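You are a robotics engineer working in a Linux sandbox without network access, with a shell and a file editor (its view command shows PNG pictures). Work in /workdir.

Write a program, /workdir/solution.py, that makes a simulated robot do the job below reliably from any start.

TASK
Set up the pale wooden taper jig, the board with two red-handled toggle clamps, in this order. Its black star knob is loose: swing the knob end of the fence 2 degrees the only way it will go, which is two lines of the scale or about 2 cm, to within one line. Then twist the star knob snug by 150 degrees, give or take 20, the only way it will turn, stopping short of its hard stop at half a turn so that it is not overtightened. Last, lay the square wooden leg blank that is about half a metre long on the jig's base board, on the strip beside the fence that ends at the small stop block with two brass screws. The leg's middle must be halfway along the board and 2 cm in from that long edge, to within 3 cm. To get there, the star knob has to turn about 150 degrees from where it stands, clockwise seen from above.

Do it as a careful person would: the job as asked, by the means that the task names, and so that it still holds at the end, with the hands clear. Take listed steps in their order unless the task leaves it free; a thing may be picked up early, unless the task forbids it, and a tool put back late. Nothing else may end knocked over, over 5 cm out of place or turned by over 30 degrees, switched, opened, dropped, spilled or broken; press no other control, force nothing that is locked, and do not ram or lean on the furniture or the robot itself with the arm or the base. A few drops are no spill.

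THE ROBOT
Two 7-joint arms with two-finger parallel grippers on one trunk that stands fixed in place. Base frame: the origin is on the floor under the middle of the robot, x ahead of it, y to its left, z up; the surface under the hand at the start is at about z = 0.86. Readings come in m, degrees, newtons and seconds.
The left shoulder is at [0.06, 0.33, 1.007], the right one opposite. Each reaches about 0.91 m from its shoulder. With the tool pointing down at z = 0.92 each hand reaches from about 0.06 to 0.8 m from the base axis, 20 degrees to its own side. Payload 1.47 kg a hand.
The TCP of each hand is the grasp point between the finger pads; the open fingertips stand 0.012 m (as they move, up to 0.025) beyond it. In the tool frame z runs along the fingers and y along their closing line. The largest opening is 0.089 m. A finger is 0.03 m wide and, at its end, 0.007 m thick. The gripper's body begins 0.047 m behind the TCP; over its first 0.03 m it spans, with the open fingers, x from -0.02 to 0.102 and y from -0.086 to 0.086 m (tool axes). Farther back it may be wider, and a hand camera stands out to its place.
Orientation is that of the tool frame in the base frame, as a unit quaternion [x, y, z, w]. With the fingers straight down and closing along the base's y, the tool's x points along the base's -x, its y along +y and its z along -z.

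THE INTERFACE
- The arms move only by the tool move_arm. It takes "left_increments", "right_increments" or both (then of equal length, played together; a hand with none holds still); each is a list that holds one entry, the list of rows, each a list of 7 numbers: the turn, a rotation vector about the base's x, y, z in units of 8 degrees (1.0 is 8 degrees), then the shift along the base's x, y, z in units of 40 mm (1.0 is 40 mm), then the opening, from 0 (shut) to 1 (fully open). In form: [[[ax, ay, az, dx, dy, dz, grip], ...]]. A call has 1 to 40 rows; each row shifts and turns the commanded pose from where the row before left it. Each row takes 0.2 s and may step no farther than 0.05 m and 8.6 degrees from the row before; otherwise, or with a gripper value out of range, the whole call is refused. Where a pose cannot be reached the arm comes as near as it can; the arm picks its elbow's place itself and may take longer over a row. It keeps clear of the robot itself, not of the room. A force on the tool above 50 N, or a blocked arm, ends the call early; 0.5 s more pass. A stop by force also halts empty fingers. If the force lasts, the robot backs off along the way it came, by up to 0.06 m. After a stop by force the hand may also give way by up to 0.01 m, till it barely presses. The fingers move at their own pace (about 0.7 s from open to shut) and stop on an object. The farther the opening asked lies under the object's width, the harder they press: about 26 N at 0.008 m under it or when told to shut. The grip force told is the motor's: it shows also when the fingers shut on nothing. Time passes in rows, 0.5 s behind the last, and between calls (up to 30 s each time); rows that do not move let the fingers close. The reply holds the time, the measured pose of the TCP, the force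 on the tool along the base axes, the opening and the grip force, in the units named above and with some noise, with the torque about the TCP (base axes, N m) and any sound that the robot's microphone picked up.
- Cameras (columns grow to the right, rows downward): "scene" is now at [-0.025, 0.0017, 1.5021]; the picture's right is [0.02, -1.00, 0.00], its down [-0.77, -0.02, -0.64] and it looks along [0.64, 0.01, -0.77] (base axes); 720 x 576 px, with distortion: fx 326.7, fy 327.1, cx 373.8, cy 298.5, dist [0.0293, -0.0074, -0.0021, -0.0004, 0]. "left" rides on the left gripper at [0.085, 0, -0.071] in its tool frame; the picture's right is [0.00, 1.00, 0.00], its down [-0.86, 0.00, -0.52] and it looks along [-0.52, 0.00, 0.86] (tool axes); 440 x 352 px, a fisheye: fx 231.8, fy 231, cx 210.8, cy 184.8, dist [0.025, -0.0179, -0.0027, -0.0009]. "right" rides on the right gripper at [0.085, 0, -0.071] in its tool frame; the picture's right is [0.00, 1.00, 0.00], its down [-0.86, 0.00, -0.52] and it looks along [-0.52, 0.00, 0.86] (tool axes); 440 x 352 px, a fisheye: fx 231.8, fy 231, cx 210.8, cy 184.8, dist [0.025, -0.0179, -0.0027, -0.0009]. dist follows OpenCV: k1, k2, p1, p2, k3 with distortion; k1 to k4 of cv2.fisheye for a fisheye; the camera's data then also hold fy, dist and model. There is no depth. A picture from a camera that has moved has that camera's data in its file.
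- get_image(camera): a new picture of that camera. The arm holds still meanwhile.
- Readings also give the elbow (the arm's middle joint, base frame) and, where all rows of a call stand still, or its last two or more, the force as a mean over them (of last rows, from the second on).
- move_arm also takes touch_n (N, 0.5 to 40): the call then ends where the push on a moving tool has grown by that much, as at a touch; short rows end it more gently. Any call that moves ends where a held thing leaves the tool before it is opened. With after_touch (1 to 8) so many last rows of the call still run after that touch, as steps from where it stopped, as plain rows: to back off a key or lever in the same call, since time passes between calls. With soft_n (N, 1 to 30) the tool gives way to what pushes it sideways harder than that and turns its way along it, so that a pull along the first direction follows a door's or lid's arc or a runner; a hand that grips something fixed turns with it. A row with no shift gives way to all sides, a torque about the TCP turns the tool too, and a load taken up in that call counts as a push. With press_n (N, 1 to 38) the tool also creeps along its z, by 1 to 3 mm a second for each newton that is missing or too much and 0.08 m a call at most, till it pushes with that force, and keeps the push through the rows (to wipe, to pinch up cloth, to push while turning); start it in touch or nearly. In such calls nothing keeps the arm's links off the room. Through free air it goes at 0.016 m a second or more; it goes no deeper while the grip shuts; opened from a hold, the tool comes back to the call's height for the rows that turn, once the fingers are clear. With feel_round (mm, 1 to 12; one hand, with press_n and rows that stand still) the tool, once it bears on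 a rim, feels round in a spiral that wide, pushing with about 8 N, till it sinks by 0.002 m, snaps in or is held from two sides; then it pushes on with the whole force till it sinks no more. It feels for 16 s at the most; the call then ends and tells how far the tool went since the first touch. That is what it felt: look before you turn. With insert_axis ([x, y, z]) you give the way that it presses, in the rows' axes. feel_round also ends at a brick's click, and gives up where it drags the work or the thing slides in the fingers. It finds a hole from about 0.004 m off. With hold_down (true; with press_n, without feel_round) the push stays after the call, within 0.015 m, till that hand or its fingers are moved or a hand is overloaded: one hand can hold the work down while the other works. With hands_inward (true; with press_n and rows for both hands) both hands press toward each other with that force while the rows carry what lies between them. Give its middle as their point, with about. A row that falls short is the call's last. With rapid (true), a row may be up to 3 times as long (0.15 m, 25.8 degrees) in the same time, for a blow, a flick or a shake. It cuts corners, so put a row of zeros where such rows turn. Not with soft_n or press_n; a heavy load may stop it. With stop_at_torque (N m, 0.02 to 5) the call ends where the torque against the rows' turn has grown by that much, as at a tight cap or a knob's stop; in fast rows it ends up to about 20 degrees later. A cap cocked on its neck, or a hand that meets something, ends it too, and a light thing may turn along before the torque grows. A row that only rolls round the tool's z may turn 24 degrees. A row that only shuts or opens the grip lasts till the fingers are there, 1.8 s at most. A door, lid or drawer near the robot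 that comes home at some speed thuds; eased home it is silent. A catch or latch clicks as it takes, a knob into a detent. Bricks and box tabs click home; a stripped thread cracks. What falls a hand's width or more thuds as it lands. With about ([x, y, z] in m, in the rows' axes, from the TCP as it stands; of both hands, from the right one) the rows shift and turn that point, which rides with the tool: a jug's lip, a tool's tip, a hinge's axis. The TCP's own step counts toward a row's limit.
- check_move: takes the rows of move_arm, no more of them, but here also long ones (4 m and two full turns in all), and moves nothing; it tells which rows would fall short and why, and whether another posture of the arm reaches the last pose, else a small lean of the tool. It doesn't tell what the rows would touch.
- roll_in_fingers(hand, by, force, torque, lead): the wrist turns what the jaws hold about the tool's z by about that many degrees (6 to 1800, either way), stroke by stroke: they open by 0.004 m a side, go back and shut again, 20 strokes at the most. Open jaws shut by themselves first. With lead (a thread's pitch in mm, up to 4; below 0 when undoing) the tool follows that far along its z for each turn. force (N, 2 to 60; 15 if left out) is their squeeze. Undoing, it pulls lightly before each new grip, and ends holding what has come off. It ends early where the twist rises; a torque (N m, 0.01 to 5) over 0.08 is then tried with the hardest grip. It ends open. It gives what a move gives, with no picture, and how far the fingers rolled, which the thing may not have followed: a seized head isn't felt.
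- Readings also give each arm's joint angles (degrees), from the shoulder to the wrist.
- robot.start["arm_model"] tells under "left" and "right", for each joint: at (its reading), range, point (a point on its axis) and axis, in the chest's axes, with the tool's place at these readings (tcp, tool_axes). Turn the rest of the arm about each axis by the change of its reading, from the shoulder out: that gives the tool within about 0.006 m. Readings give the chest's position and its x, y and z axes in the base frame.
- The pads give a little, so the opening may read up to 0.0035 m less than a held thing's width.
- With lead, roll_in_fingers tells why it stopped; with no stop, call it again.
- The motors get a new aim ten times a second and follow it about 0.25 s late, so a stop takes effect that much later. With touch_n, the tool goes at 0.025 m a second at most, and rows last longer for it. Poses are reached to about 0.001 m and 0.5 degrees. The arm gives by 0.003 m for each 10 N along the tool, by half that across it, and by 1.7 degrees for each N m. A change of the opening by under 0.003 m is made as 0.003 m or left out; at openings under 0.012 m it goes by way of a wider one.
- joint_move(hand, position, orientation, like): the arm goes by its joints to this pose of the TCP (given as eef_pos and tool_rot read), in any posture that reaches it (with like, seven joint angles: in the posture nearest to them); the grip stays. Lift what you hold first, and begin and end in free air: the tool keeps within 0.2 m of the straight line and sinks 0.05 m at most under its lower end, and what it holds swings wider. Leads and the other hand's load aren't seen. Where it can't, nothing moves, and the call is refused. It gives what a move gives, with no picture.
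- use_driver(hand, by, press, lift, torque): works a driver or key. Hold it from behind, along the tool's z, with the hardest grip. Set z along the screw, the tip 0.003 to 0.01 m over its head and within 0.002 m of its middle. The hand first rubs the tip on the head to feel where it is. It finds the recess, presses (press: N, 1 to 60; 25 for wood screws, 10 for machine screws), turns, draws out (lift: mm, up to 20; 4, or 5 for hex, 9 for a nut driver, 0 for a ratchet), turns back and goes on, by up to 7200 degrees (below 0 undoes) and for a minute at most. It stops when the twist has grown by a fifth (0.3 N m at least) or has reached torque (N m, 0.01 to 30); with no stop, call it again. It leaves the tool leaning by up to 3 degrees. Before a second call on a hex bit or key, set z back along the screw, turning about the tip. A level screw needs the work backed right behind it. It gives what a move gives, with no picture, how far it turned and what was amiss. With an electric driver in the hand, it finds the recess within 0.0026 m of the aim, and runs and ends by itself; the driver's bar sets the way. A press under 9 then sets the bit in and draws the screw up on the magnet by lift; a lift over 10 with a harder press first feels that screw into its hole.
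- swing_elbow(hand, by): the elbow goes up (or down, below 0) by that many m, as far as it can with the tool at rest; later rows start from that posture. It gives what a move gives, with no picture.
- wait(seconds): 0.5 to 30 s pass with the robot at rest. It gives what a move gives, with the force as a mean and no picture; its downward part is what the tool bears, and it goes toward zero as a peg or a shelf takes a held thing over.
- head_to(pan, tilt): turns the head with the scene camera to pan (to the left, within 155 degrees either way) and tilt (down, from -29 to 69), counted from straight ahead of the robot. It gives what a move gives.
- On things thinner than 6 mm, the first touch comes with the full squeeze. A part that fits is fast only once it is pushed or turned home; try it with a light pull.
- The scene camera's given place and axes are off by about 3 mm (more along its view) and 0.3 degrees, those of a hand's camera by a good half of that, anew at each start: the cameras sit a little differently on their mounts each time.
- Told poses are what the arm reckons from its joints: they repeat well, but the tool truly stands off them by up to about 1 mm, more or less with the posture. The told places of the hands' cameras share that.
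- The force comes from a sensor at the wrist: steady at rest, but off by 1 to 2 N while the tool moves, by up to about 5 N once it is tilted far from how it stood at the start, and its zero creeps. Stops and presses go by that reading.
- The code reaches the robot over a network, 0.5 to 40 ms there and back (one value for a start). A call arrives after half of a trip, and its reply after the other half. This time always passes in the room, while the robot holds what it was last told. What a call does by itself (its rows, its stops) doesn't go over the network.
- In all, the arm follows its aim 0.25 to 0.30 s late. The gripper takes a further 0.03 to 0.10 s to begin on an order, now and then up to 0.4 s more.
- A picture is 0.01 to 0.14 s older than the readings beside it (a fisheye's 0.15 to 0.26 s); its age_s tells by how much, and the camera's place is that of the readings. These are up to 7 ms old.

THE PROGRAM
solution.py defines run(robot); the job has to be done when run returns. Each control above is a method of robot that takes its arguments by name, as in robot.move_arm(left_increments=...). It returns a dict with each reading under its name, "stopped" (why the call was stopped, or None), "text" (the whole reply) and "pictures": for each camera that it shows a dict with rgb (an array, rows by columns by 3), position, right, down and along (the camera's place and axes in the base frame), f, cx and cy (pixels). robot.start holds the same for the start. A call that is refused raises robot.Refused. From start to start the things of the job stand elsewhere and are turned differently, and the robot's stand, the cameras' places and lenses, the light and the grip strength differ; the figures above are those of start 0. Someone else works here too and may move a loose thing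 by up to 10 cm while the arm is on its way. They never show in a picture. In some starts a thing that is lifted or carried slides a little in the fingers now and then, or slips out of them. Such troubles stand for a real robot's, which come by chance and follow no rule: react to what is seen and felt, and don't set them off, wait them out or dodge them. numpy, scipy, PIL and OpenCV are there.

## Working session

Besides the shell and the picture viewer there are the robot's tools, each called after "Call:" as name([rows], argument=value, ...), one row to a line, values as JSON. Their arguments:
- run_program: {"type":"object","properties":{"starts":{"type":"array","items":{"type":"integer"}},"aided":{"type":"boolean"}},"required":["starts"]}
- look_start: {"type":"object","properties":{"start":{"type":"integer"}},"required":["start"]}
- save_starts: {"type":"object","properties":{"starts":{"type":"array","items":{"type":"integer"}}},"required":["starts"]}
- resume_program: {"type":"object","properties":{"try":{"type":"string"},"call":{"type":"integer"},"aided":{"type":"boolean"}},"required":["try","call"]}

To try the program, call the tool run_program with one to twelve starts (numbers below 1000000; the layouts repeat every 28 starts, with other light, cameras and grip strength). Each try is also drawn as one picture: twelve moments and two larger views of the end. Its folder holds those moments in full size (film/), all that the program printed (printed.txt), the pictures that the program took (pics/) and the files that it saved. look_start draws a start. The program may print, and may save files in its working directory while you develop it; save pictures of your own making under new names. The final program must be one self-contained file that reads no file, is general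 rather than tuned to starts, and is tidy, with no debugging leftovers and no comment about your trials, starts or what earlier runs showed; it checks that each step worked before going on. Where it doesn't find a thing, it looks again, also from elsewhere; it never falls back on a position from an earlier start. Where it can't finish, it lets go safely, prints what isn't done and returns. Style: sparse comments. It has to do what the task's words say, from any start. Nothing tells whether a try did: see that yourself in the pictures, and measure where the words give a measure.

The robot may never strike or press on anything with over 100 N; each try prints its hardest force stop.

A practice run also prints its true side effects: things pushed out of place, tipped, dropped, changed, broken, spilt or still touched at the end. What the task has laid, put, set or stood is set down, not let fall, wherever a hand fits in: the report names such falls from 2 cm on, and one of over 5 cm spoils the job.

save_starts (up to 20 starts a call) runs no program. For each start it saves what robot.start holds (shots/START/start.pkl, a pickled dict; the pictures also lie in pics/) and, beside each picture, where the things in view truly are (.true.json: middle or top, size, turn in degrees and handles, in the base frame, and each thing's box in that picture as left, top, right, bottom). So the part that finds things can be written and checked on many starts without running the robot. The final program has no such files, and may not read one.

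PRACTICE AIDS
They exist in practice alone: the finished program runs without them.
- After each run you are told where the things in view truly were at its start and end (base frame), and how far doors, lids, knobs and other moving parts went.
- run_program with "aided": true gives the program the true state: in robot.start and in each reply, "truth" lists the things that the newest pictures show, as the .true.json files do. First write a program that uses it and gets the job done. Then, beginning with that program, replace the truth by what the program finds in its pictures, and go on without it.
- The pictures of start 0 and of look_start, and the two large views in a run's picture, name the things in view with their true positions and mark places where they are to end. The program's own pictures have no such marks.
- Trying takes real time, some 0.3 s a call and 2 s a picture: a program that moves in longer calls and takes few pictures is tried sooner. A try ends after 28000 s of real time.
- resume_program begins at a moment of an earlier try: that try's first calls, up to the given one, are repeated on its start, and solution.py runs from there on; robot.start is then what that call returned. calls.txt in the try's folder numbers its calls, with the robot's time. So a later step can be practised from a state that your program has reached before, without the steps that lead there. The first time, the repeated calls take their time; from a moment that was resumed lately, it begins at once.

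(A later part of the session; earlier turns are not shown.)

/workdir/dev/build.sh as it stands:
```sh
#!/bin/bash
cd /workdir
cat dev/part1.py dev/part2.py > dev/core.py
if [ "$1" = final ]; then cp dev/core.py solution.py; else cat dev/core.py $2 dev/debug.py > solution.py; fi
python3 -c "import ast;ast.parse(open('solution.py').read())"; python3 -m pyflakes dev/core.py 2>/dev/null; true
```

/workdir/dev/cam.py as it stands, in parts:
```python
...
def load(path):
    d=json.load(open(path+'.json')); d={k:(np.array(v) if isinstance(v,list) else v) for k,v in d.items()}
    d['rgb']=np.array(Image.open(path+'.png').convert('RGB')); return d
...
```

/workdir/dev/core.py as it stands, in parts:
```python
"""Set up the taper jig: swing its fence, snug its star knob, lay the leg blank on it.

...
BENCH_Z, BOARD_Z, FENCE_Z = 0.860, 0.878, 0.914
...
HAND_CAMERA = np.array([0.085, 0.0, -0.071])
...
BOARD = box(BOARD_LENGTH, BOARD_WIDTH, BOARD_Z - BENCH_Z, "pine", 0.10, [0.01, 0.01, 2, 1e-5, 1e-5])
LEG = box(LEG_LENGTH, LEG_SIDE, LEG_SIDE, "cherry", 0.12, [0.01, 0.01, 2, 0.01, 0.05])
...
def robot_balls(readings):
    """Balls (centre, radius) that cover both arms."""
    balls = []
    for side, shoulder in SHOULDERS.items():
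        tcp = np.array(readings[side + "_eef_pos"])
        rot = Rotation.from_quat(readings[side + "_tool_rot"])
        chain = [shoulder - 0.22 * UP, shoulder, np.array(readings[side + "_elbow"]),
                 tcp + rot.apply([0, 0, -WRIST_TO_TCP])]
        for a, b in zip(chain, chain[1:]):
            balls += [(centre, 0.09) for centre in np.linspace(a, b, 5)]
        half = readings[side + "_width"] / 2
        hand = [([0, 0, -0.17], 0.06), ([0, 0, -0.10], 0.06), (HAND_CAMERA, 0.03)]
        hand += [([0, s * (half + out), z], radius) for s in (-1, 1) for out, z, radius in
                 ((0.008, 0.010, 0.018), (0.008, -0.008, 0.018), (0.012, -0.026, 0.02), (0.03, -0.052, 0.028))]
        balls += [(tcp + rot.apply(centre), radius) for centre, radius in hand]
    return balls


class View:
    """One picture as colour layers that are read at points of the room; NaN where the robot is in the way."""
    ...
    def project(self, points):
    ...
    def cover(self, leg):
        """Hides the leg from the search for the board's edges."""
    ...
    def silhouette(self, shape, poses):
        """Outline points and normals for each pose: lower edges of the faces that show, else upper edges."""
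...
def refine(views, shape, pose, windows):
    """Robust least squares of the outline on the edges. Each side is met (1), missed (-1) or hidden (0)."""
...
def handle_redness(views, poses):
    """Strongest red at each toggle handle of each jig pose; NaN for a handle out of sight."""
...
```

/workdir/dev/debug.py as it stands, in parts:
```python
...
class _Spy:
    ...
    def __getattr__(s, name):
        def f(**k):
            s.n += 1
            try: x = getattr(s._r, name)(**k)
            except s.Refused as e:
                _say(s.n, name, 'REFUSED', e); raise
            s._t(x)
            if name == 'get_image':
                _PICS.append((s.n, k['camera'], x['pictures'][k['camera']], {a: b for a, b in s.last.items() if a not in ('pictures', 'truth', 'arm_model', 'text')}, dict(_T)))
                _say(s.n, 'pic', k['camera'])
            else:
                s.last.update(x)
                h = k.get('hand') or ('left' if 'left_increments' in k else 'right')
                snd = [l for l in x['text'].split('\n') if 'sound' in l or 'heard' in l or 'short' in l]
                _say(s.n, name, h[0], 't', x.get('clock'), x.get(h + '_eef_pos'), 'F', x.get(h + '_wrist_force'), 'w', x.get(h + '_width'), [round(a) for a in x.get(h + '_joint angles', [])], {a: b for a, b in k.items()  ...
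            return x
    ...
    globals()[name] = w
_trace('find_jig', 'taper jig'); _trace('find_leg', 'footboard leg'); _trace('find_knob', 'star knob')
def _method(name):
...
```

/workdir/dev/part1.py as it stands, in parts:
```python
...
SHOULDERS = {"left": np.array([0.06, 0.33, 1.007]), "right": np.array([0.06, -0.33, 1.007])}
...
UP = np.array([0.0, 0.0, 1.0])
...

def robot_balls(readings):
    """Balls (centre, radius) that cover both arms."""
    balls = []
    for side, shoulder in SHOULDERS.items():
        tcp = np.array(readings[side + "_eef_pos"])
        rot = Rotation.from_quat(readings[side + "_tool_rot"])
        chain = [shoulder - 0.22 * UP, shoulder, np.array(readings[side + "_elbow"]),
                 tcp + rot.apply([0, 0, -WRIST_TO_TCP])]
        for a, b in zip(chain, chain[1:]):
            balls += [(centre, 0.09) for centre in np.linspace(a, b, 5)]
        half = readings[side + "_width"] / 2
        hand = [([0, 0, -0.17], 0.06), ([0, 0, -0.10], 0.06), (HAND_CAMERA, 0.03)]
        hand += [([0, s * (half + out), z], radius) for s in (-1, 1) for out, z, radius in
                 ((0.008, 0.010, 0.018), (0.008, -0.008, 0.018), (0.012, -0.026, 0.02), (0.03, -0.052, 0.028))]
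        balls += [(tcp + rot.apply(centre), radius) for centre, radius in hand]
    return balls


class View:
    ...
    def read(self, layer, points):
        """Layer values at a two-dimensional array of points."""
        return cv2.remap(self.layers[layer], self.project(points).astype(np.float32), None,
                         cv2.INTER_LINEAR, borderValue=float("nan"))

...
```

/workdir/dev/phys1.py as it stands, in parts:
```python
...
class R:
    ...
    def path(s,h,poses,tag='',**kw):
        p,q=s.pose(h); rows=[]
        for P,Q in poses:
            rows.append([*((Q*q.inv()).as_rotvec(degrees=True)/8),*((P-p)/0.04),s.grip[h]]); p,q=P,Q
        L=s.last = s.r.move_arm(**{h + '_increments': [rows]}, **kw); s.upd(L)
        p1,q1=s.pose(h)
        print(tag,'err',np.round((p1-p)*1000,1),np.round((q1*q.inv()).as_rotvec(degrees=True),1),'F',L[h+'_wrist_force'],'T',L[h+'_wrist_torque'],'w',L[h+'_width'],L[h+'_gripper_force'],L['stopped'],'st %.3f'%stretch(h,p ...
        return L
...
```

```bash
cd /workdir && cut -c1-230 runs/008_start6/trace.txt | head -170
```

```text
1 joint_move l t 3.7 [0.1716, 0.8177, 1.2099] F [-0.1, -0.4, 0.3] w 0.0888 [-74, -8, -3, 92, -1, 76, 1]   
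2 move_arm r t 4.9 [0.3217, -0.2227, 1.1698] F [0.1, -0.1, 0.0] w 0.0888 [68, -40, -25, 112, -16, 104, -136]   
3 joint_move r t 8.5 [0.2879, -0.7751, 1.2103] F [0.4, -0.5, 0.0] w 0.0888 [-61, -8, -1, 92, 0, 76, 0]   
>> search_jig
4 head_to r t 9.5 [0.2879, -0.7752, 1.2106] F [0.3, -0.3, 0.1] w 0.0888 [-61, -8, -2, 92, 0, 76, 0]   
5 pic scene
    find_jig [0.8017, -0.0171, -87.1356, 0.86, 0.0] ERR [9.7, -0.1] yaw -0.1 z -0.0
6 head_to r t 10.9 [0.2879, -0.7751, 1.2106] F [0.3, -0.4, 0.2] w 0.0888 [-61, -8, -2, 92, 0, 76, 0]   
<< search_jig 
>> look_at_knob
7 joint_move r t 13.8 [0.5083, -0.2918, 1.209] F [0.5, 0.7, 0.3] w 0.0888 [5, -18, 0, 101, 0, 76, 0]   
8 move_arm r t 17.6 [0.7575, -0.266, 1.0453] F [0.6, 1.2, 0.7] w 0.0888 [5, 21, 0, 90, -3, 36, 4]   
9 pic right
    find_jig [0.7916, -0.0175, -86.7146, 0.86, -0.0] ERR [-0.4, -0.5] yaw 0.3 z -0.0
    find_knob [0.784, -0.2662, 20.9951, 0.932, -0.0] ERR [1.0, -1.2]
   == fence -0.14 twist 0.0 true 0.0 0.0
>> take_knob
10 move_arm r t 20.4 [0.769, -0.2627, 1.0408] F [0.5, -0.2, 0.4] w 0.064 [20, 44, -16, 49, -12, 76, 62]   
11 move_arm r t 22.7 [0.7805, -0.2625, 1.0032] F [0.7, -0.2, 0.7] w 0.064 [20, 46, -16, 51, -12, 71, 64] {'touch_n': 4.0}  
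12 pic right
    find_knob [0.783, -0.2689, 20.7973, 0.932, 0.0] ERR [-0.0, -3.9]
13 move_arm r t 25.4 [0.7792, -0.2657, 1.0029] F [0.4, 0.9, 0.8] w 0.064 [3, 31, 3, 78, -3, 45, 4]   
14 pic right
    find_knob [0.7845, -0.2667, 21.7226, 0.932, 0.0] ERR [1.5, -1.7]
15 move_arm r t 28.6 [0.7766, -0.2645, 0.9475] F [0.3, 1.2, 1.2] w 0.064 [4, 33, 2, 84, -4, 36, 4] {'touch_n': 4.0}  
16 move_arm r t 30.2 [0.7766, -0.2642, 0.9477] F [0.3, 1.3, 1.1] w 0.04 [4, 33, 2, 84, -4, 36, 4]   
<< take_knob [0.7816, -0.2663]
17 move_arm r t 32.6 [0.7594, -0.2649, 0.9477] F [0.9, 1.5, 0.8] w 0.04 [5, 29, 1, 90, -5, 34, 8] {'touch_n': 12.0}  
18 move_arm r t 34.0 [0.7595, -0.2652, 0.9477] F [0.7, 1.1, 0.4] w 0.0636 [5, 29, 1, 90, -4, 34, 8]   
>> look_at_knob
19 move_arm r t 35.8 [0.7593, -0.2651, 1.0032] F [0.5, 1.2, 0.5] w 0.0636 [5, 27, 2, 85, -4, 42, 7]   
20 move_arm r t 36.9 [0.7596, -0.2653, 1.04] F [0.7, 1.2, 0.7] w 0.0636 [5, 26, 2, 80, -4, 48, 7]   
21 move_arm r t 38.1 [0.734, -0.2685, 1.0443] F [0.8, 1.5, 0.8] w 0.0884 [4, 16, 2, 97, -4, 34, 5]   
22 pic right
    find_jig [0.7916, -0.0178, -86.7105, 0.86, -0.0] ERR [-0.4, -0.8] yaw 0.3 z -0.0
    find_knob [0.7669, -0.2671, 18.8622, 0.932, -0.0] ERR [0.9, -1.1]
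   == fence 1.85 twist 0.2 true 2.0 0.3
>> look_at_knob
23 move_arm r t 39.3 [0.7342, -0.2684, 1.0442] F [0.8, 1.5, 0.7] w 0.0884 [4, 16, 2, 97, -4, 34, 5]   
24 pic right
    find_jig [0.7914, -0.0172, -86.729, 0.86, -0.0] ERR [-0.6, -0.2] yaw 0.3 z -0.0
    find_knob [0.7668, -0.2671, 18.7737, 0.932, -0.0] ERR [0.8, -1.1]
   == fence 1.84 twist 0.2 true 2.0 0.3
>> take_knob
25 move_arm r t 41.0 [0.7637, -0.2663, 1.0399] F [0.5, 0.6, 0.7] w 0.0636 [10, 34, -3, 64, -7, 64, 26]   
26 move_arm r t 43.4 [0.7638, -0.2664, 1.0029] F [0.5, 0.7, 0.5] w 0.0636 [10, 34, -3, 71, -7, 58, 27] {'touch_n': 4.0}  
27 pic right
    find_knob [0.7675, -0.2683, 19.1295, 0.932, 0.0] ERR [1.5, -2.3]
28 move_arm r t 46.0 [0.7649, -0.2688, 1.0027] F [0.4, 1.1, 0.1] w 0.0636 [-7, 36, 14, 68, 3, 60, -35]   
29 pic right
    find_knob [0.7668, -0.2665, 18.4604, 0.932, 0.0] ERR [0.8, -0.5]
30 move_arm r t 49.2 [0.7645, -0.2709, 0.9476] F [0.1, 1.3, 0.2] w 0.0636 [-8, 37, 14, 75, 4, 52, -36] {'touch_n': 4.0}  
31 move_arm r t 50.8 [0.764, -0.2698, 0.9477] F [0.0, 4.2, 0.3] w 0.0396 [-8, 37, 14, 75, 4, 52, -37]   
<< take_knob [0.7654, -0.268]
32 move_arm r t 54.0 [0.7626, -0.2666, 0.9476] F [0.9, 5.7, 0.5] w 0.0396 [10, 34, -5, 79, -5, 47, 22] {'stop_at_torque': 1.2}  
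33 move_arm r t 56.0 [0.7625, -0.2666, 0.9476] F [0.4, 0.5, 0.4] w 0.0644 [10, 34, -5, 79, -5, 48, 23]   
>> look_at_knob
34 move_arm r t 57.8 [0.7629, -0.2684, 1.0028] F [0.5, 0.5, 0.2] w 0.0644 [10, 33, -4, 73, -5, 56, 22]   
35 move_arm r t 59.0 [0.7627, -0.268, 1.0411] F [0.4, 0.9, 0.5] w 0.0644 [10, 33, -5, 66, -5, 62, 21]   
36 move_arm r t 60.7 [0.735, -0.2679, 1.0446] F [0.9, 1.3, 0.8] w 0.0888 [6, 17, 0, 96, -2, 34, 4]   
37 pic right
    find_jig [0.7914, -0.017, -86.7788, 0.86, -0.0] ERR [-0.6, 0.0] yaw 0.2 z -0.0
    find_knob [0.7684, -0.2665, 41.1034, 0.932, -0.0] ERR [1.4, -0.5]
   == fence 1.63 twist 50.1 true 1.8 50.4
>> take_knob
38 move_arm r t 63.0 [0.7665, -0.2635, 1.0409] F [0.3, 0.2, 0.6] w 0.064 [14, 38, -9, 57, -8, 70, 40]   
39 move_arm r t 65.4 [0.7663, -0.2634, 1.0024] F [0.5, 0.2, 0.3] w 0.064 [15, 38, -9, 64, -8, 63, 42] {'touch_n': 4.0}  
40 pic right
    find_knob [0.7686, -0.2686, 40.6148, 0.932, 0.0] ERR [1.6, -2.6]
41 move_arm r t 68.0 [0.7665, -0.2665, 1.0024] F [0.2, 1.1, 0.4] w 0.064 [-2, 34, 8, 71, 2, 56, -20]   
42 pic right
    find_knob [0.769, -0.2662, 42.2827, 0.932, 0.0] ERR [2.0, -0.2]
43 move_arm r t 71.2 [0.7633, -0.2655, 0.9474] F [0.4, 0.8, 0.5] w 0.064 [-2, 35, 8, 79, 2, 48, -21] {'touch_n': 4.0}  
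44 move_arm r t 72.8 [0.7635, -0.2658, 0.9477] F [0.5, -1.8, 0.5] w 0.0396 [-3, 35, 8, 79, 2, 48, -21]   
<< take_knob [0.7665, -0.267]
45 move_arm r t 76.0 [0.7652, -0.2633, 0.9478] F [-0.3, -2.0, 1.1] w 0.0396 [16, 37, -10, 74, -6, 52, 38] {'stop_at_torque': 1.2}  
46 move_arm r t 77.6 [0.7652, -0.2624, 0.9477] F [0.4, 0.3, 0.5] w 0.0644 [16, 37, -10, 74, -6, 52, 38]   
>> look_at_knob
47 move_arm r t 79.4 [0.7652, -0.2623, 1.0022] F [0.5, 0.4, 0.4] w 0.0644 [15, 36, -10, 67, -6, 60, 37]   
48 move_arm r t 80.6 [0.7652, -0.2624, 1.0399] F [0.4, 0.4, 0.4] w 0.0644 [15, 37, -10, 60, -6, 67, 36]   
49 move_arm r t 82.4 [0.7369, -0.267, 1.0442] F [0.9, 1.5, 0.6] w 0.0888 [8, 17, -2, 96, -1, 34, 3]   
50 pic right
    find_jig [0.7913, -0.0178, -86.8497, 0.86, -0.0] ERR [-0.7, -0.8] yaw 0.2 z -0.0
    find_knob [0.7684, -0.2675, -8.4606, 0.932, -0.0] ERR [1.4, -1.5]
   == fence 1.58 twist 99.6 true 1.8 99.6
>> take_knob
51 move_arm r t 83.9 [0.7655, -0.2652, 1.0399] F [0.5, 0.7, 0.7] w 0.064 [10, 33, -5, 66, -2, 62, 16]   
52 move_arm r t 86.3 [0.7658, -0.2655, 1.002] F [0.5, 0.8, 0.5] w 0.064 [10, 33, -5, 72, -3, 56, 16] {'touch_n': 4.0}  
53 pic right
    find_knob [0.7686, -0.2674, -8.1884, 0.932, 0.0] ERR [1.6, -1.4]
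54 move_arm r t 88.9 [0.767, -0.2683, 1.0023] F [-0.2, 1.1, 0.1] w 0.064 [-6, 39, 12, 62, 7, 65, -46]   
55 pic right
    find_knob [0.7684, -0.2652, -6.6211, 0.932, 0.0] ERR [1.4, 0.8]
56 move_arm r t 92.1 [0.7629, -0.2658, 0.9471] F [0.4, 1.1, 0.2] w 0.064 [-7, 39, 12, 72, 7, 56, -47] {'touch_n': 4.0}  
57 move_arm r t 93.7 [0.7634, -0.2666, 0.9476] F [0.3, -1.7, 1.1] w 0.0404 [-7, 39, 12, 72, 7, 56, -47]   
<< take_knob [0.7664, -0.2664]
58 move_arm r t 96.9 [0.7642, -0.2639, 0.9473] F [0.5, -2.3, 1.3] w 0.0404 [10, 34, -6, 79, -1, 47, 12] {'stop_at_torque': 1.2}  
59 move_arm r t 98.5 [0.7632, -0.2629, 0.9475] F [0.4, 0.7, 0.4] w 0.064 [10, 34, -6, 80, -1, 47, 11]   
>> look_at_knob
60 move_arm r t 100.3 [0.7632, -0.2629, 1.0019] F [0.3, 0.4, 0.4] w 0.064 [10, 32, -5, 73, -1, 55, 11]   
61 move_arm r t 101.5 [0.7636, -0.2627, 1.0396] F [0.4, 0.6, 0.5] w 0.064 [10, 33, -5, 67, -1, 61, 11]   
62 move_arm r t 103.7 [0.7371, -0.2669, 1.0446] F [0.7, 1.4, 0.9] w 0.0888 [9, 17, -4, 96, 0, 34, 3]   
63 pic right
    find_jig [0.7913, -0.017, -86.965, 0.86, -0.0] ERR [-0.7, -0.0] yaw 0.0 z -0.0
    find_knob [0.7684, -0.267, 13.2155, 0.932, 0.0] ERR [1.4, -1.0]
   == fence 1.52 twist 149.9 true 1.8 150.0
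>> look_at_leg
64 move_arm r t 105.6 [0.7374, -0.267, 1.1699] F [0.6, 1.1, 0.7] w 0.0888 [9, 17, -4, 75, 0, 55, 2]   
65 joint_move r t 108.1 [0.2208, -0.8028, 1.21] F [0.7, -0.7, 0.1] w 0.0888 [-69, -8, -2, 92, 0, 76, 0]   
66 head_to r t 109.1 [0.2217, -0.8029, 1.2102] F [0.3, -0.8, 0.1] w 0.0888 [-69, -8, -2, 92, 0, 76, 0]   
67 pic scene
    find_leg [0.6018, 0.1543, 90.0749, 0.8729, -0.0243] ERR [-3.2, 4.3] yaw 0.1 z 13.4
68 head_to r t 110.3 [0.2217, -0.8029, 1.2103] F [0.4, -0.7, 0.2] w 0.0888 [-69, -8, -2, 92, 0, 76, 0]   
69 joint_move r t 113.4 [0.396, -0.03, 1.21] F [0.1, 1.0, 0.2] w 0.0888 [41, -17, 1, 101, 0, 76, 0]   
70 move_arm r t 116.2 [0.5685, 0.1548, 1.1128] F [0.6, 1.3, 0.6] w 0.0888 [48, 31, 5, 61, -30, 69, 58]   
71 pic right
72 pic scene
    find_leg [0.6066, 0.1575, -89.9687, 0.8644, 0.0013] ERR [1.6, 7.5] yaw 0.0 z 4.9
    find_jig [0.7917, -0.0189, -86.9042, 0.86, -0.0] ERR [-0.3, -1.9] yaw 0.1 z -0.0
   == leg local [-186.2, -58.3] z 0.8644 yaw -3.1 grip ['right', 180, 20]
>> carry_leg
>> take_leg
73 move_arm r t 120.3 [0.5883, 0.1384, 1.0392] F [-0.3, 0.9, -0.1] w 0.074 [22, 45, 30, 50, -6, 76, -48]   
74 move_arm r t 124.5 [0.6079, 0.1535, 0.9616] F [-0.4, 1.1, 0.2] w 0.074 [23, 51, 29, 52, -7, 68, -49] {'touch_n': 4.0}  
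75 pic right
76 pic scene
    find_leg [0.6052, 0.1565, -89.9266, 0.865, 0.0045] ERR [0.2, 6.5] yaw 0.1 z 5.5
    find_jig None 
<< take_leg 0.0
<< carry_leg 
>> look_at_leg
77 move_arm r t 126.6 [0.607, 0.1541, 1.0166] F [-0.3, 0.7, -0.2] w 0.074 [27, 54, 28, 36, -8, 80, -48]   
78 move_arm r t 127.8 [0.5893, 0.1375, 1.0403] F [-0.5, 0.7, -0.3] w 0.074 [22, 44, 30, 50, -6, 76, -48]   
79 move_arm r t 131.3 [0.5733, 0.1548, 1.1141] F [0.6, 1.2, 0.8] w 0.0888 [49, 31, 3, 60, -29, 68, 57]   
80 pic right
81 pic scene
    find_leg [0.6065, 0.157, -90.0069, 0.8653, 0.0062] ERR [1.5, 7.0] yaw -0.0 z 5.8
    find_jig [0.7914, -0.0192, -86.8583, 0.86, -0.0] ERR [-0.6, -2.2] yaw 0.1 z -0.0
   == leg local [-186.0, -58.0] z 0.8653 yaw -3.1 grip ['right', 180, 20]
>> carry_leg
>> take_leg
82 move_arm r t 135.6 [0.5895, 0.1361, 1.0395] F [-0.6, 0.7, -0.2] w 0.074 [22, 44, 29, 51, -5, 75, -48]   
83 move_arm r t 139.8 [0.6079, 0.1516, 0.9622] F [-0.5, 0.5, -0.1] w 0.074 [23, 50, 28, 54, -6, 67, -49] {'touch_n': 4.0}  
84 pic right
85 pic scene
    find_leg [0.6051, 0.1563, -89.9273, 0.8653, 0.0046] ERR [0.1, 6.3] yaw 0.1 z 5.8
    find_jig None 
<< take_leg 0.0
<< carry_leg 
>> look_at_leg
86 move_arm r t 141.9 [0.6081, 0.1516, 1.0168] F [-0.5, 0.5, 0.1] w 0.074 [27, 53, 27, 38, -6, 78, -48]   
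87 move_arm r t 143.1 [0.59, 0.1359, 1.039] F [-0.5, 0.6, -0.4] w 0.074 [22, 44, 29, 51, -4, 75, -48]   
88 move_arm r t 146.7 [0.5748, 0.1528, 1.1133] F [0.6, 1.1, 0.8] w 0.0888 [49, 31, 2, 60, -28, 68, 57]   
89 pic right
90 pic scene
    find_leg [0.6064, 0.1569, -89.945, 0.8652, 0.0042] ERR [1.4, 6.9] yaw 0.1 z 5.7
    find_jig [0.7915, -0.0184, -86.8535, 0.86, -0.0] ERR [-0.5, -1.4] yaw 0.1 z -0.0
   == leg local [-185.2, -58.2] z 0.8652 yaw -3.1 grip ['right', 180, 20]
>> carry_leg
>> take_leg
91 move_arm r t 150.9 [0.5902, 0.1359, 1.0392] F [-0.7, 0.7, 0.0] w 0.074 [22, 44, 28, 51, -4, 75, -48]   
92 move_arm r t 155.1 [0.6092, 0.1515, 0.9611] F [-0.5, 0.7, -0.4] w 0.074 [23, 50, 27, 53, -5, 67, -50] {'touch_n': 4.0}  
93 pic right
94 pic scene
    find_leg [0.6053, 0.1562, -89.8943, 0.8652, 0.0043] ERR [0.3, 6.2] yaw 0.1 z 5.7
    find_jig None 
<< take_leg 0.0
<< carry_leg 
>> look_at_leg
95 move_arm r t 157.2 [0.6088, 0.1514, 1.0158] F [-0.3, 0.7, -0.1] w 0.074 [27, 53, 26, 38, -6, 79, -49]   
```

View /workdir/runs/008_start6/film.png

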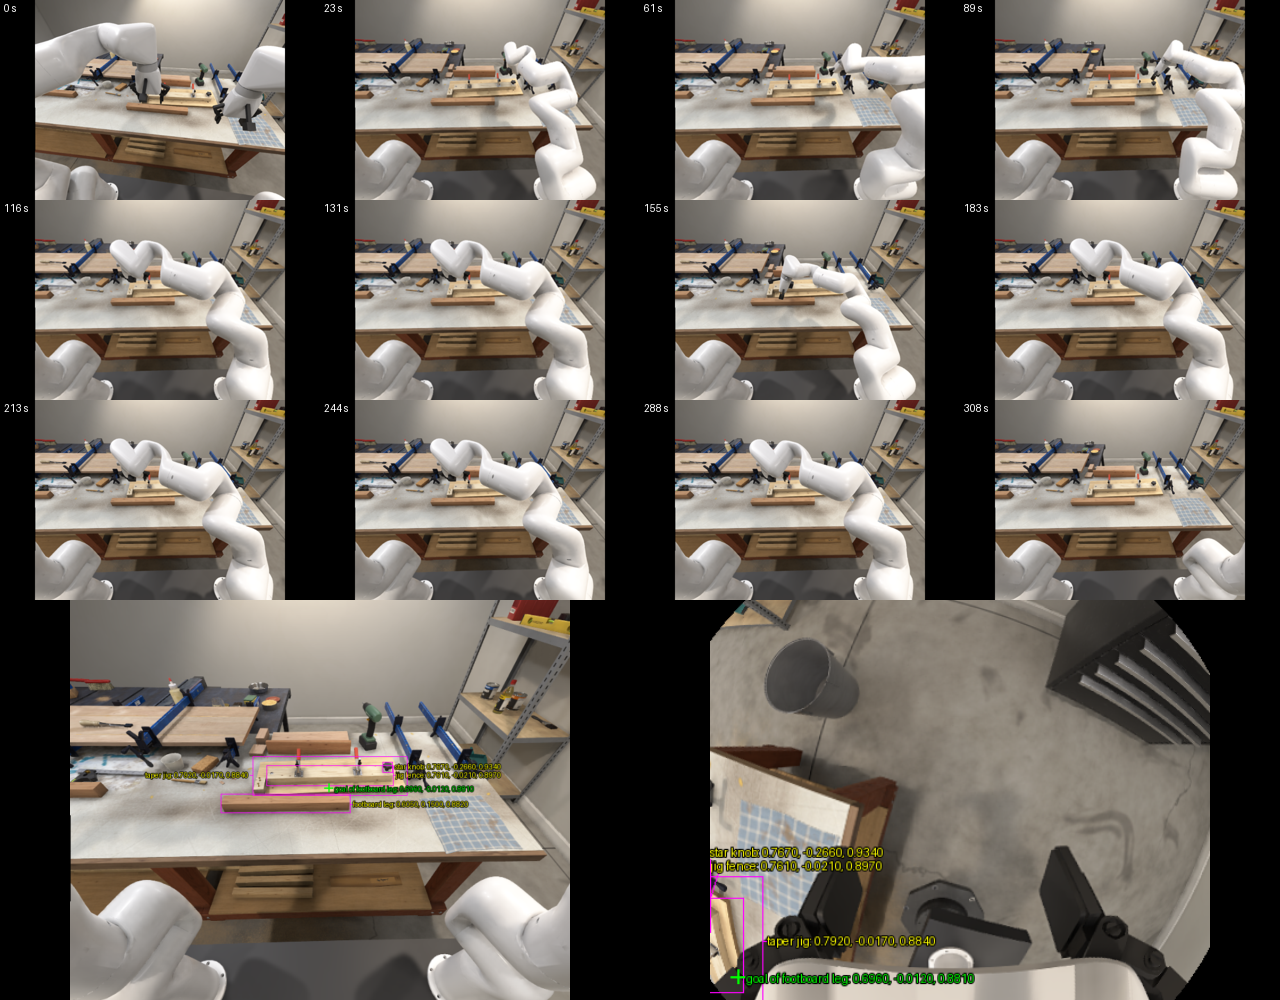

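```bash
cd /workdir && cat > dev/show.py <<'EOF'
"""show.py run call[,call...] out  -> pictures of a run with fitted outlines"""
import sys, pickle, numpy as np, cv2
sys.path.insert(0, '/workdir/dev')
from core import *
def truth_poses(T):
    out = {}
    if 'taper jig' in T:
        t = T['taper jig']; out['jig'] = np.array([*t['centre'][:2], t['yaw'], BENCH_Z, 0])
    if 'footboard leg' in T:
        t = T['footboard leg']; out['leg'] = np.array([*t['centre'][:2], t['yaw'], t['centre'][2] - 0.0225, 0])
    return out
def draw(p, r, poses, s=2):
    v = View(p, r)
    im = np.asarray(p['rgb']).copy()
    h = np.isnan(v.layers['cherry']); im[h] = (im[h] * 0.6 + np.array([0, 0, 100])).astype(np.uint8)
    im = cv2.resize(im, None, fx=s, fy=s, interpolation=cv2.INTER_CUBIC)
    for k, pose in poses.items():
        if pose is None: continue
        pts = v.project(v.silhouette(BOARD if 'jig' in k else LEG, pose)[0][0])
        for q in pts: cv2.circle(im, tuple(((q + .5) * s - .5).round().astype(int).tolist()), 1, (0, 255, 0) if 'jig' in k else (0, 255, 255), -1)
    return im
if __name__ == '__main__':
    P = {n: (c, p, r, t) for n, c, p, r, t in pickle.load(open(sys.argv[1] + '/pics.pkl', 'rb'))}
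    ims = []
    for n in map(int, sys.argv[2].split(',')):
        c, p, r, t = P[n]
        im = draw(p, r, truth_poses(t), 2 if c != 'scene' else 2)
        if c == 'scene': im = im[150:854, 280:1160]
        cv2.putText(im, str(n), (10, 30), 0, 1, (255, 255, 0), 2)
        ims.append(im)
    if len(ims) % 2 and len(ims) > 1: ims.append(0 * ims[0])
    im = ims[0] if len(ims) == 1 else np.vstack([np.hstack(ims[i:i + 2]) for i in range(0, len(ims), 2)])
    cv2.imwrite(sys.argv[3] if len(sys.argv) > 3 else '/workdir/dev/show.png', im[..., ::-1])
EOF
python3 dev/show.py runs/008_start6 71,72,75,76
```

```text
(no output)
```

View /workdir/dev/show.png

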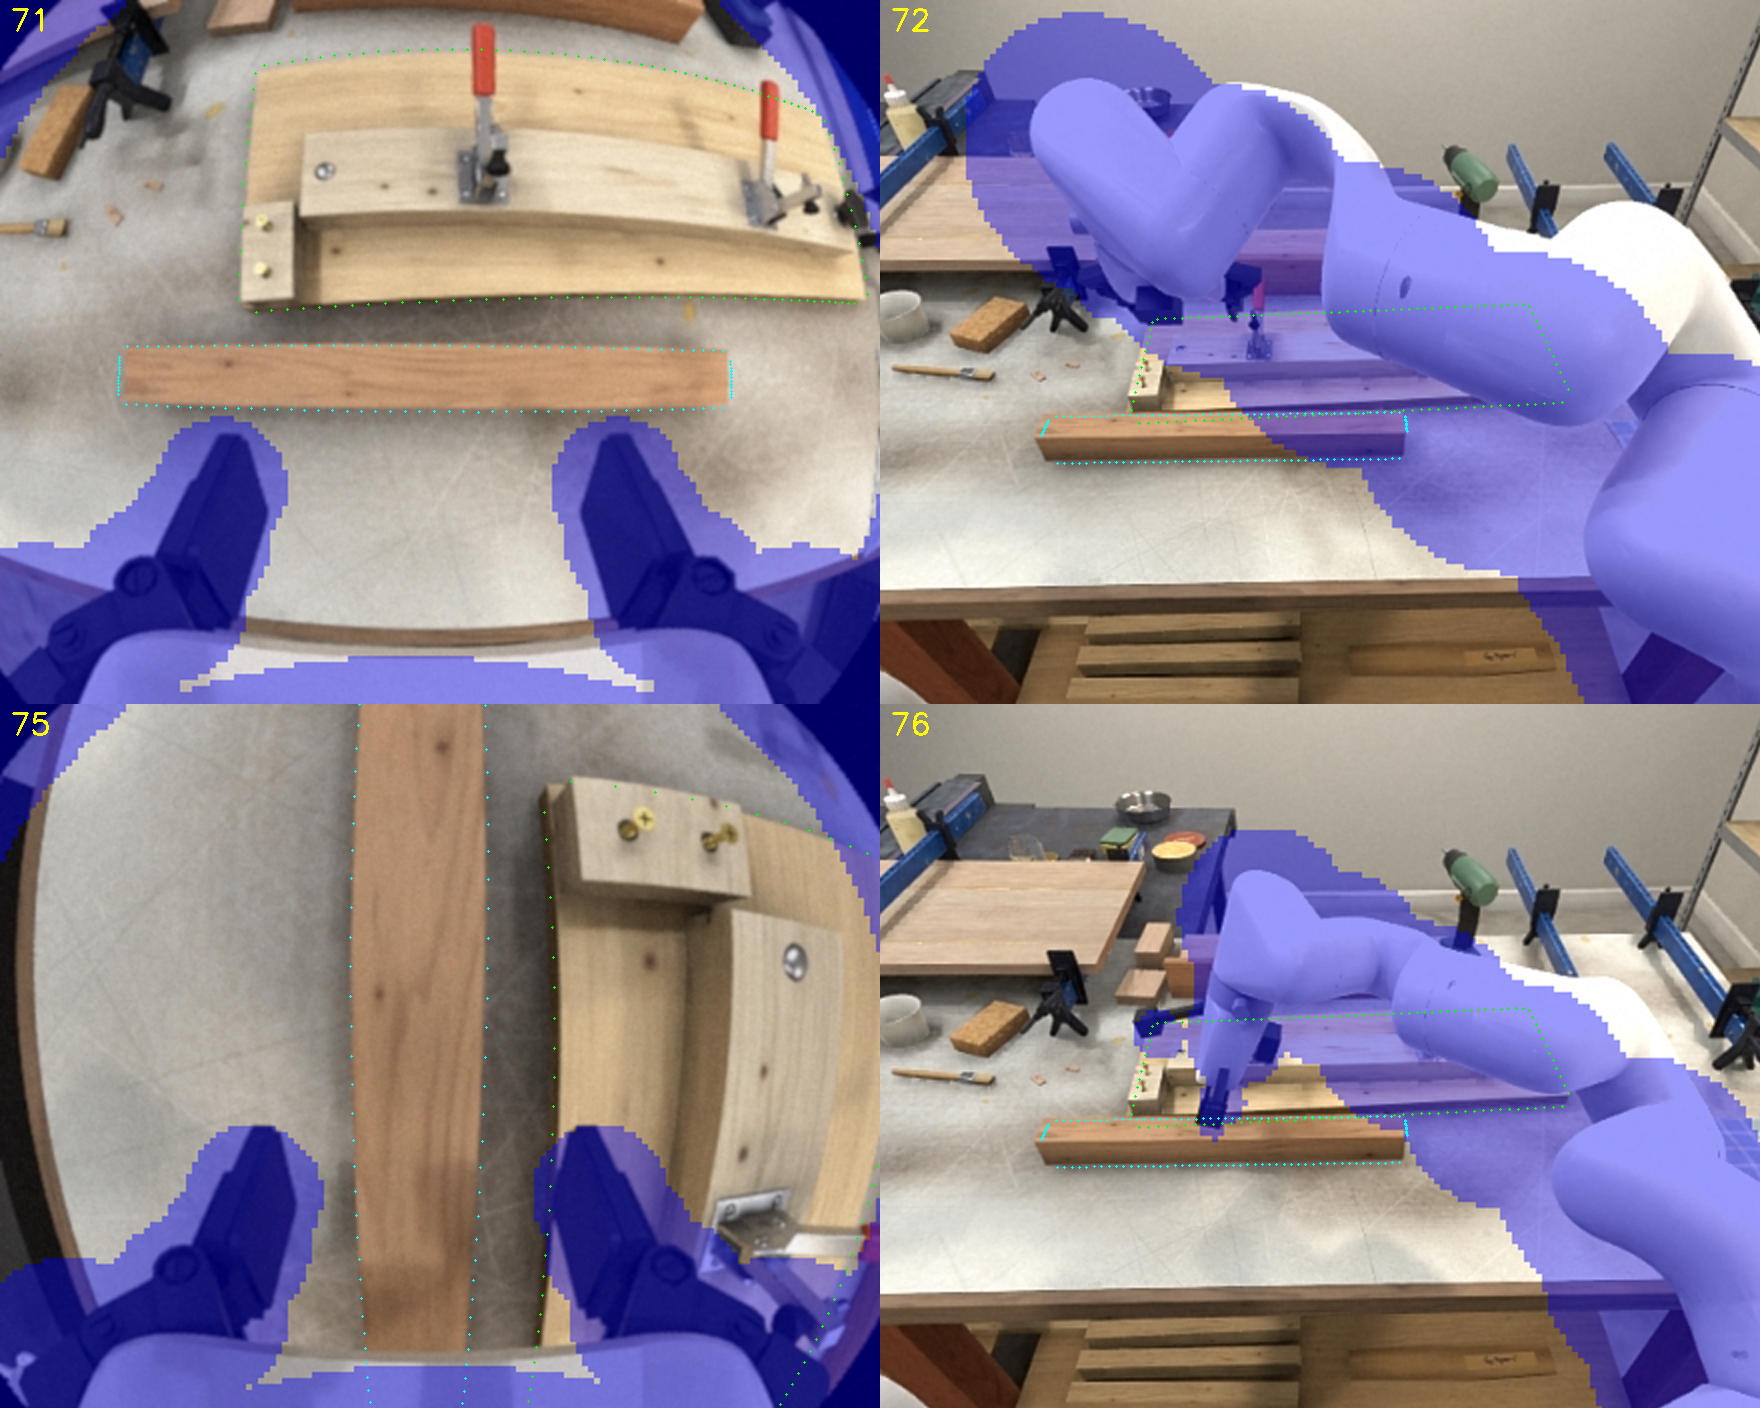

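```bash
cd /workdir && python3 -c "
import pickle,json
s=pickle.load(open('shots/6/start.pkl','rb'))
print(s.keys())
print(json.dumps(s['arm_model']['right']))
print(s['right_elbow'], s['right_eef_pos'], s['right_joint angles'], s['chest position'], s['chest axes'])
"
```

```text
dict_keys(['stopped', 'text', 'clock', 'left_eef_pos', 'left_tool_rot', 'left_wrist_force', 'left_wrist_torque', 'left_width', 'left_gripper_force', 'left_joint angles', 'left_elbow', 'right_eef_pos', 'right_tool_rot', 'right_wrist_force', 'right_wrist_torque', 'right_width', 'right_gripper_force', 'right_joint angles', 'right_elbow', 'chest position', 'chest axes', 'head pan, tilt', 'pictures', 'arm_model'])
{"at": [67.28, -42.41, -26.11, 119.9, -17.47, 99.02, -135.41], "range": [[-175.0, 175.0], [-116.0, 118.0], [-175.0, 175.0], [-3.0, 181.0], [-175.0, 175.0], [-95.0, 178.0], [-175.0, 175.0]], "point": [[0.06, -0.33, 0.0], [0.06, -0.33, 0.0], [-0.0163, -0.5123, 0.2163], [0.0184, -0.4891, 0.2481], [0.2676, -0.2765, 0.3749], [0.2676, -0.2765, 0.3749], [0.3217, -0.2232, 0.2779]], "axis": [[0.0, 0.0, 1.0], [-0.9224, 0.3863, 0.0], [-0.2605, -0.6221, 0.7384], [-0.7027, 0.6466, 0.2968], [0.7038, 0.6928, 0.1569], [-0.7016, 0.7126, 0.0004], [-0.0001, 0.0004, -1.0]], "slides": [false, false, false, false, false, false, false], "tcp": [0.3217, -0.2231, 0.1281], "tool_axes": [[-1.0, 0.0006, 0.0001], [0.0006, 1.0, 0.0004], [-0.0001, 0.0004, -1.0]]}
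[0.018, -0.489, 1.2549] [0.3216, -0.2234, 1.1352] [67.3, -42.4, -26.1, 119.9, -17.5, 99.0, -135.4] [0.0, 0.0001, 1.0071] [[1.0, -0.0002, 0.0], [0.0002, 1.0, 0.0], [0.0, 0.0, 1.0]]
```

```bash
cd /workdir && python3 - <<'EOF'
import re
s = open('dev/part1.py').read()
old = s[s.index('def robot_balls(readings):'):s.index('        half = readings[side + "_width"] / 2')]
new = '''def arm_chain(readings, side):
    """Corner points of an arm's links, from its mount to the wrist."""
    model = readings["arm_model"][side]
    points, axes = np.array(model["point"]), np.array(model["axis"])
    for i, change in enumerate(np.subtract(readings[side + "_joint angles"], model["at"])):
        turn = Rotation.from_rotvec(axes[i] * change, degrees=True)
        points[i:], axes[i:] = points[i] + turn.apply(points[i:] - points[i]), turn.apply(axes[i:])
    forearm = points[4] + axes[4] * (axes[4] @ (points[3] - points[4]))
    chain = np.array([points[0] - 0.22 * UP, *points[1:4], forearm, *points[5:]])
    return readings["chest position"] + chain @ np.array(readings["chest axes"])


def robot_balls(readings):
    """Balls (centre, radius) that cover both arms."""
    balls = []
    for side in SHOULDERS:
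        tcp = np.array(readings[side + "_eef_pos"])
        rot = Rotation.from_quat(readings[side + "_tool_rot"])
        chain = arm_chain(readings, side)
        for a, b in zip(chain, chain[1:]):
            balls += [(centre, 0.075) for centre in np.linspace(a, b, int(np.linalg.norm(b - a) / 0.06) + 2)]
'''
s = s.replace(old, new)
open('dev/part1.py', 'w').write(s)
d = open('dev/debug.py').read()
d = d.replace("('pictures', 'truth', 'arm_model', 'text')", "('pictures', 'truth', 'text')")
open('dev/debug.py', 'w').write(d)
d = open('dev/show.py').read()
d = d.replace("        c, p, r, t = P[n]\n", "        c, p, r, t = P[n]\n        r.setdefault('arm_model', pickle.load(open('/workdir/shots/6/start.pkl','rb'))['arm_model'])\n")
open('dev/show.py', 'w').write(d)
EOF
dev/build.sh; python3 dev/show.py runs/008_start6 67,72,76,5
```

```text
(no output)
```

View /workdir/dev/show.png

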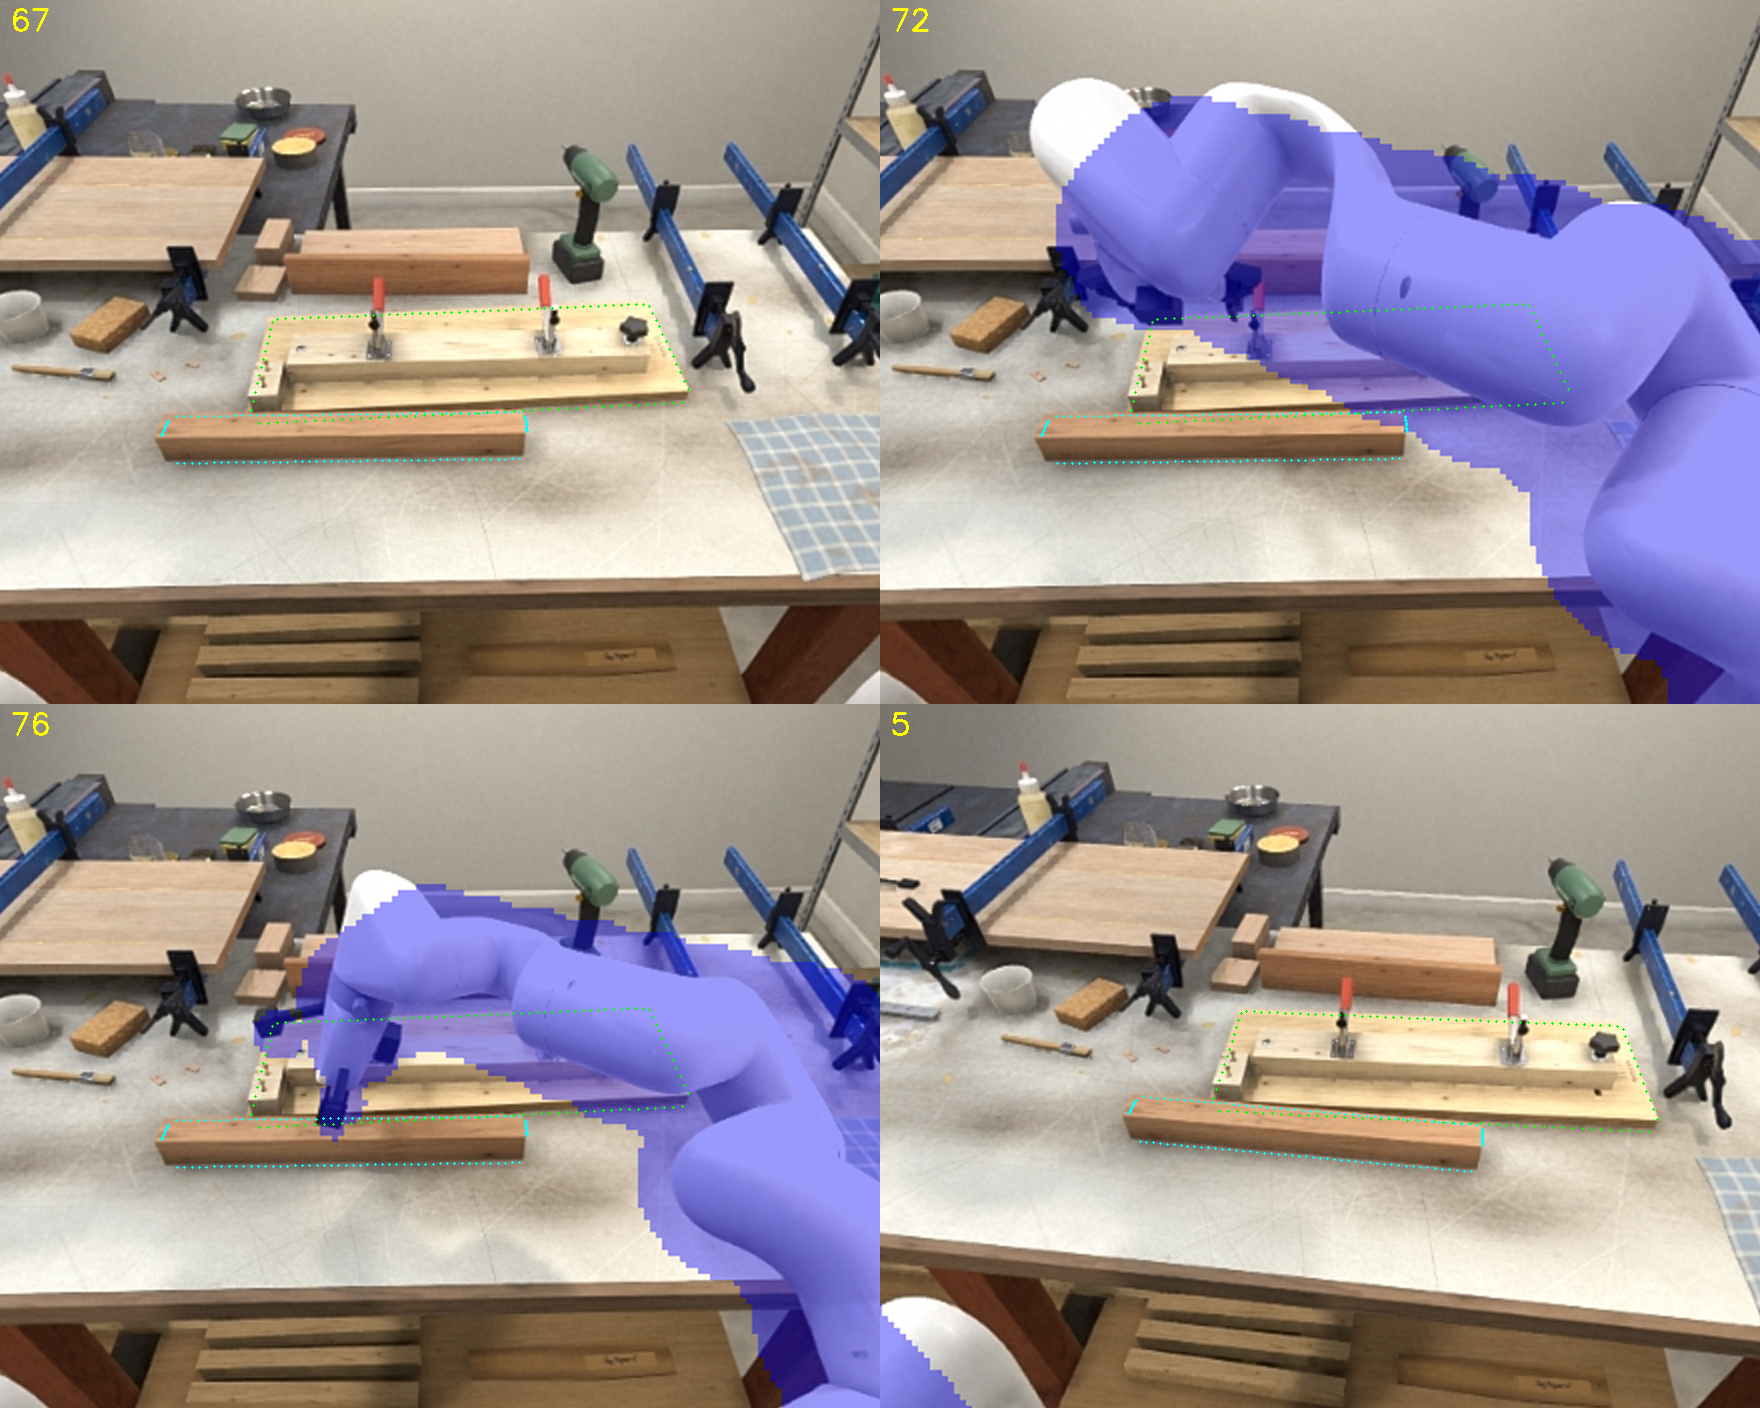

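```bash
cd /workdir && python3 - <<'EOF'
s = open('dev/part1.py').read()
s = s.replace('''    forearm = points[4] + axes[4] * (axes[4] @ (points[3] - points[4]))
    chain = np.array([points[0] - 0.22 * UP, *points[1:4], forearm, *points[5:]])
''', '''    forearm, wrist = (points[i] + axes[i] * (axes[i] @ (points[i - 1] - points[i])) for i in (4, 6))
    chain = np.array([points[0] - 0.22 * UP, *points[1:4], forearm, points[5], wrist, points[6]])
''')
s = s.replace('''hand = [([0, 0, -0.17], 0.06), ([0, 0, -0.10], 0.06), (HAND_CAMERA, 0.03)]''','''hand = [([0, 0, -0.10], 0.06), (HAND_CAMERA, 0.03)]''')
open('dev/part1.py', 'w').write(s)
EOF
dev/build.sh; cat > dev/t2.py <<'EOF'
import sys, pickle
sys.path.insert(0, '/workdir/dev')
from core import *
from show import truth_poses
P = {n: (c, p, r, t) for n, c, p, r, t in pickle.load(open(sys.argv[1] + '/pics.pkl', 'rb'))}
am = pickle.load(open('/workdir/shots/6/start.pkl','rb'))['arm_model']
for grp in sys.argv[2:]:
    ns = list(map(int, grp.split(',')))
    for n in ns: P[n][2].setdefault('arm_model', am)
    views = [View(P[n][1], P[n][2]) for n in ns]
    T = truth_poses(P[ns[-1]][3])
    f = refine(views, LEG, T['leg'], (0.012, 0.006, 0.003, 0.002))
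    print(grp, 'leg', np.round(f.pose - T['leg'], 4), round(f.support, 2), f.sides)
    for v in views: v.cover(f.pose)
    f = refine(views, BOARD, T['jig'], (0.008, 0.004, 0.002))
    print(grp, 'jig', np.round(f.pose - T['jig'], 4), round(f.support, 2), f.sides, handle_redness(views, f.pose))
EOF
python3 dev/t2.py runs/008_start6 71 72 71,72 75 76 75,76
```

```text
71 leg [ 0.0017 -0.0025  0.0589 -0.0058 -0.0082] 1.0 [1 1 1 1]
71 jig [-0.0002 -0.0021  0.0938 -0.     -0.    ] 0.97 [1 1 1 1] [[0.66091144 0.5908429 ]]
72 leg [-0.0035  0.0032 -0.2117  0.0113  0.0108] 1.0 [1 1 1 0]
72 jig [-0.0003  0.0056  0.2423  0.     -0.    ] 0.8 [0 0 1 0] [[nan nan]]
71,72 leg [0.0016 0.0078 0.035  0.005  0.0025] 0.94 [1 1 1 1]
71,72 jig [-0.0003 -0.0017  0.1079 -0.     -0.    ] 0.96 [1 1 1 1] [[0.66094995 0.5873805 ]]
75 leg [-0.0005  0.     -0.0439 -0.0013 -0.0068] 0.96 [1 1 0 0]
75 jig [-0.0009 -0.0009  0.058  -0.      0.    ] 0.71 [1 0 1 0] [[nan nan]]
76 leg [-0.0034  0.0039 -0.2683  0.011   0.0123] 0.96 [1 1 1 1]
76 jig [0.0082 0.007  0.2417 0.     0.    ] 0.92 [1 0 1 0] [[nan nan]]
75,76 leg [0.0004 0.0042 0.1122 0.0059 0.0029] 0.95 [1 1 1 1]
75,76 jig [-0.0005 -0.0008  0.1817  0.      0.    ] 0.77 [1 0 1 0] [[nan nan]]
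```

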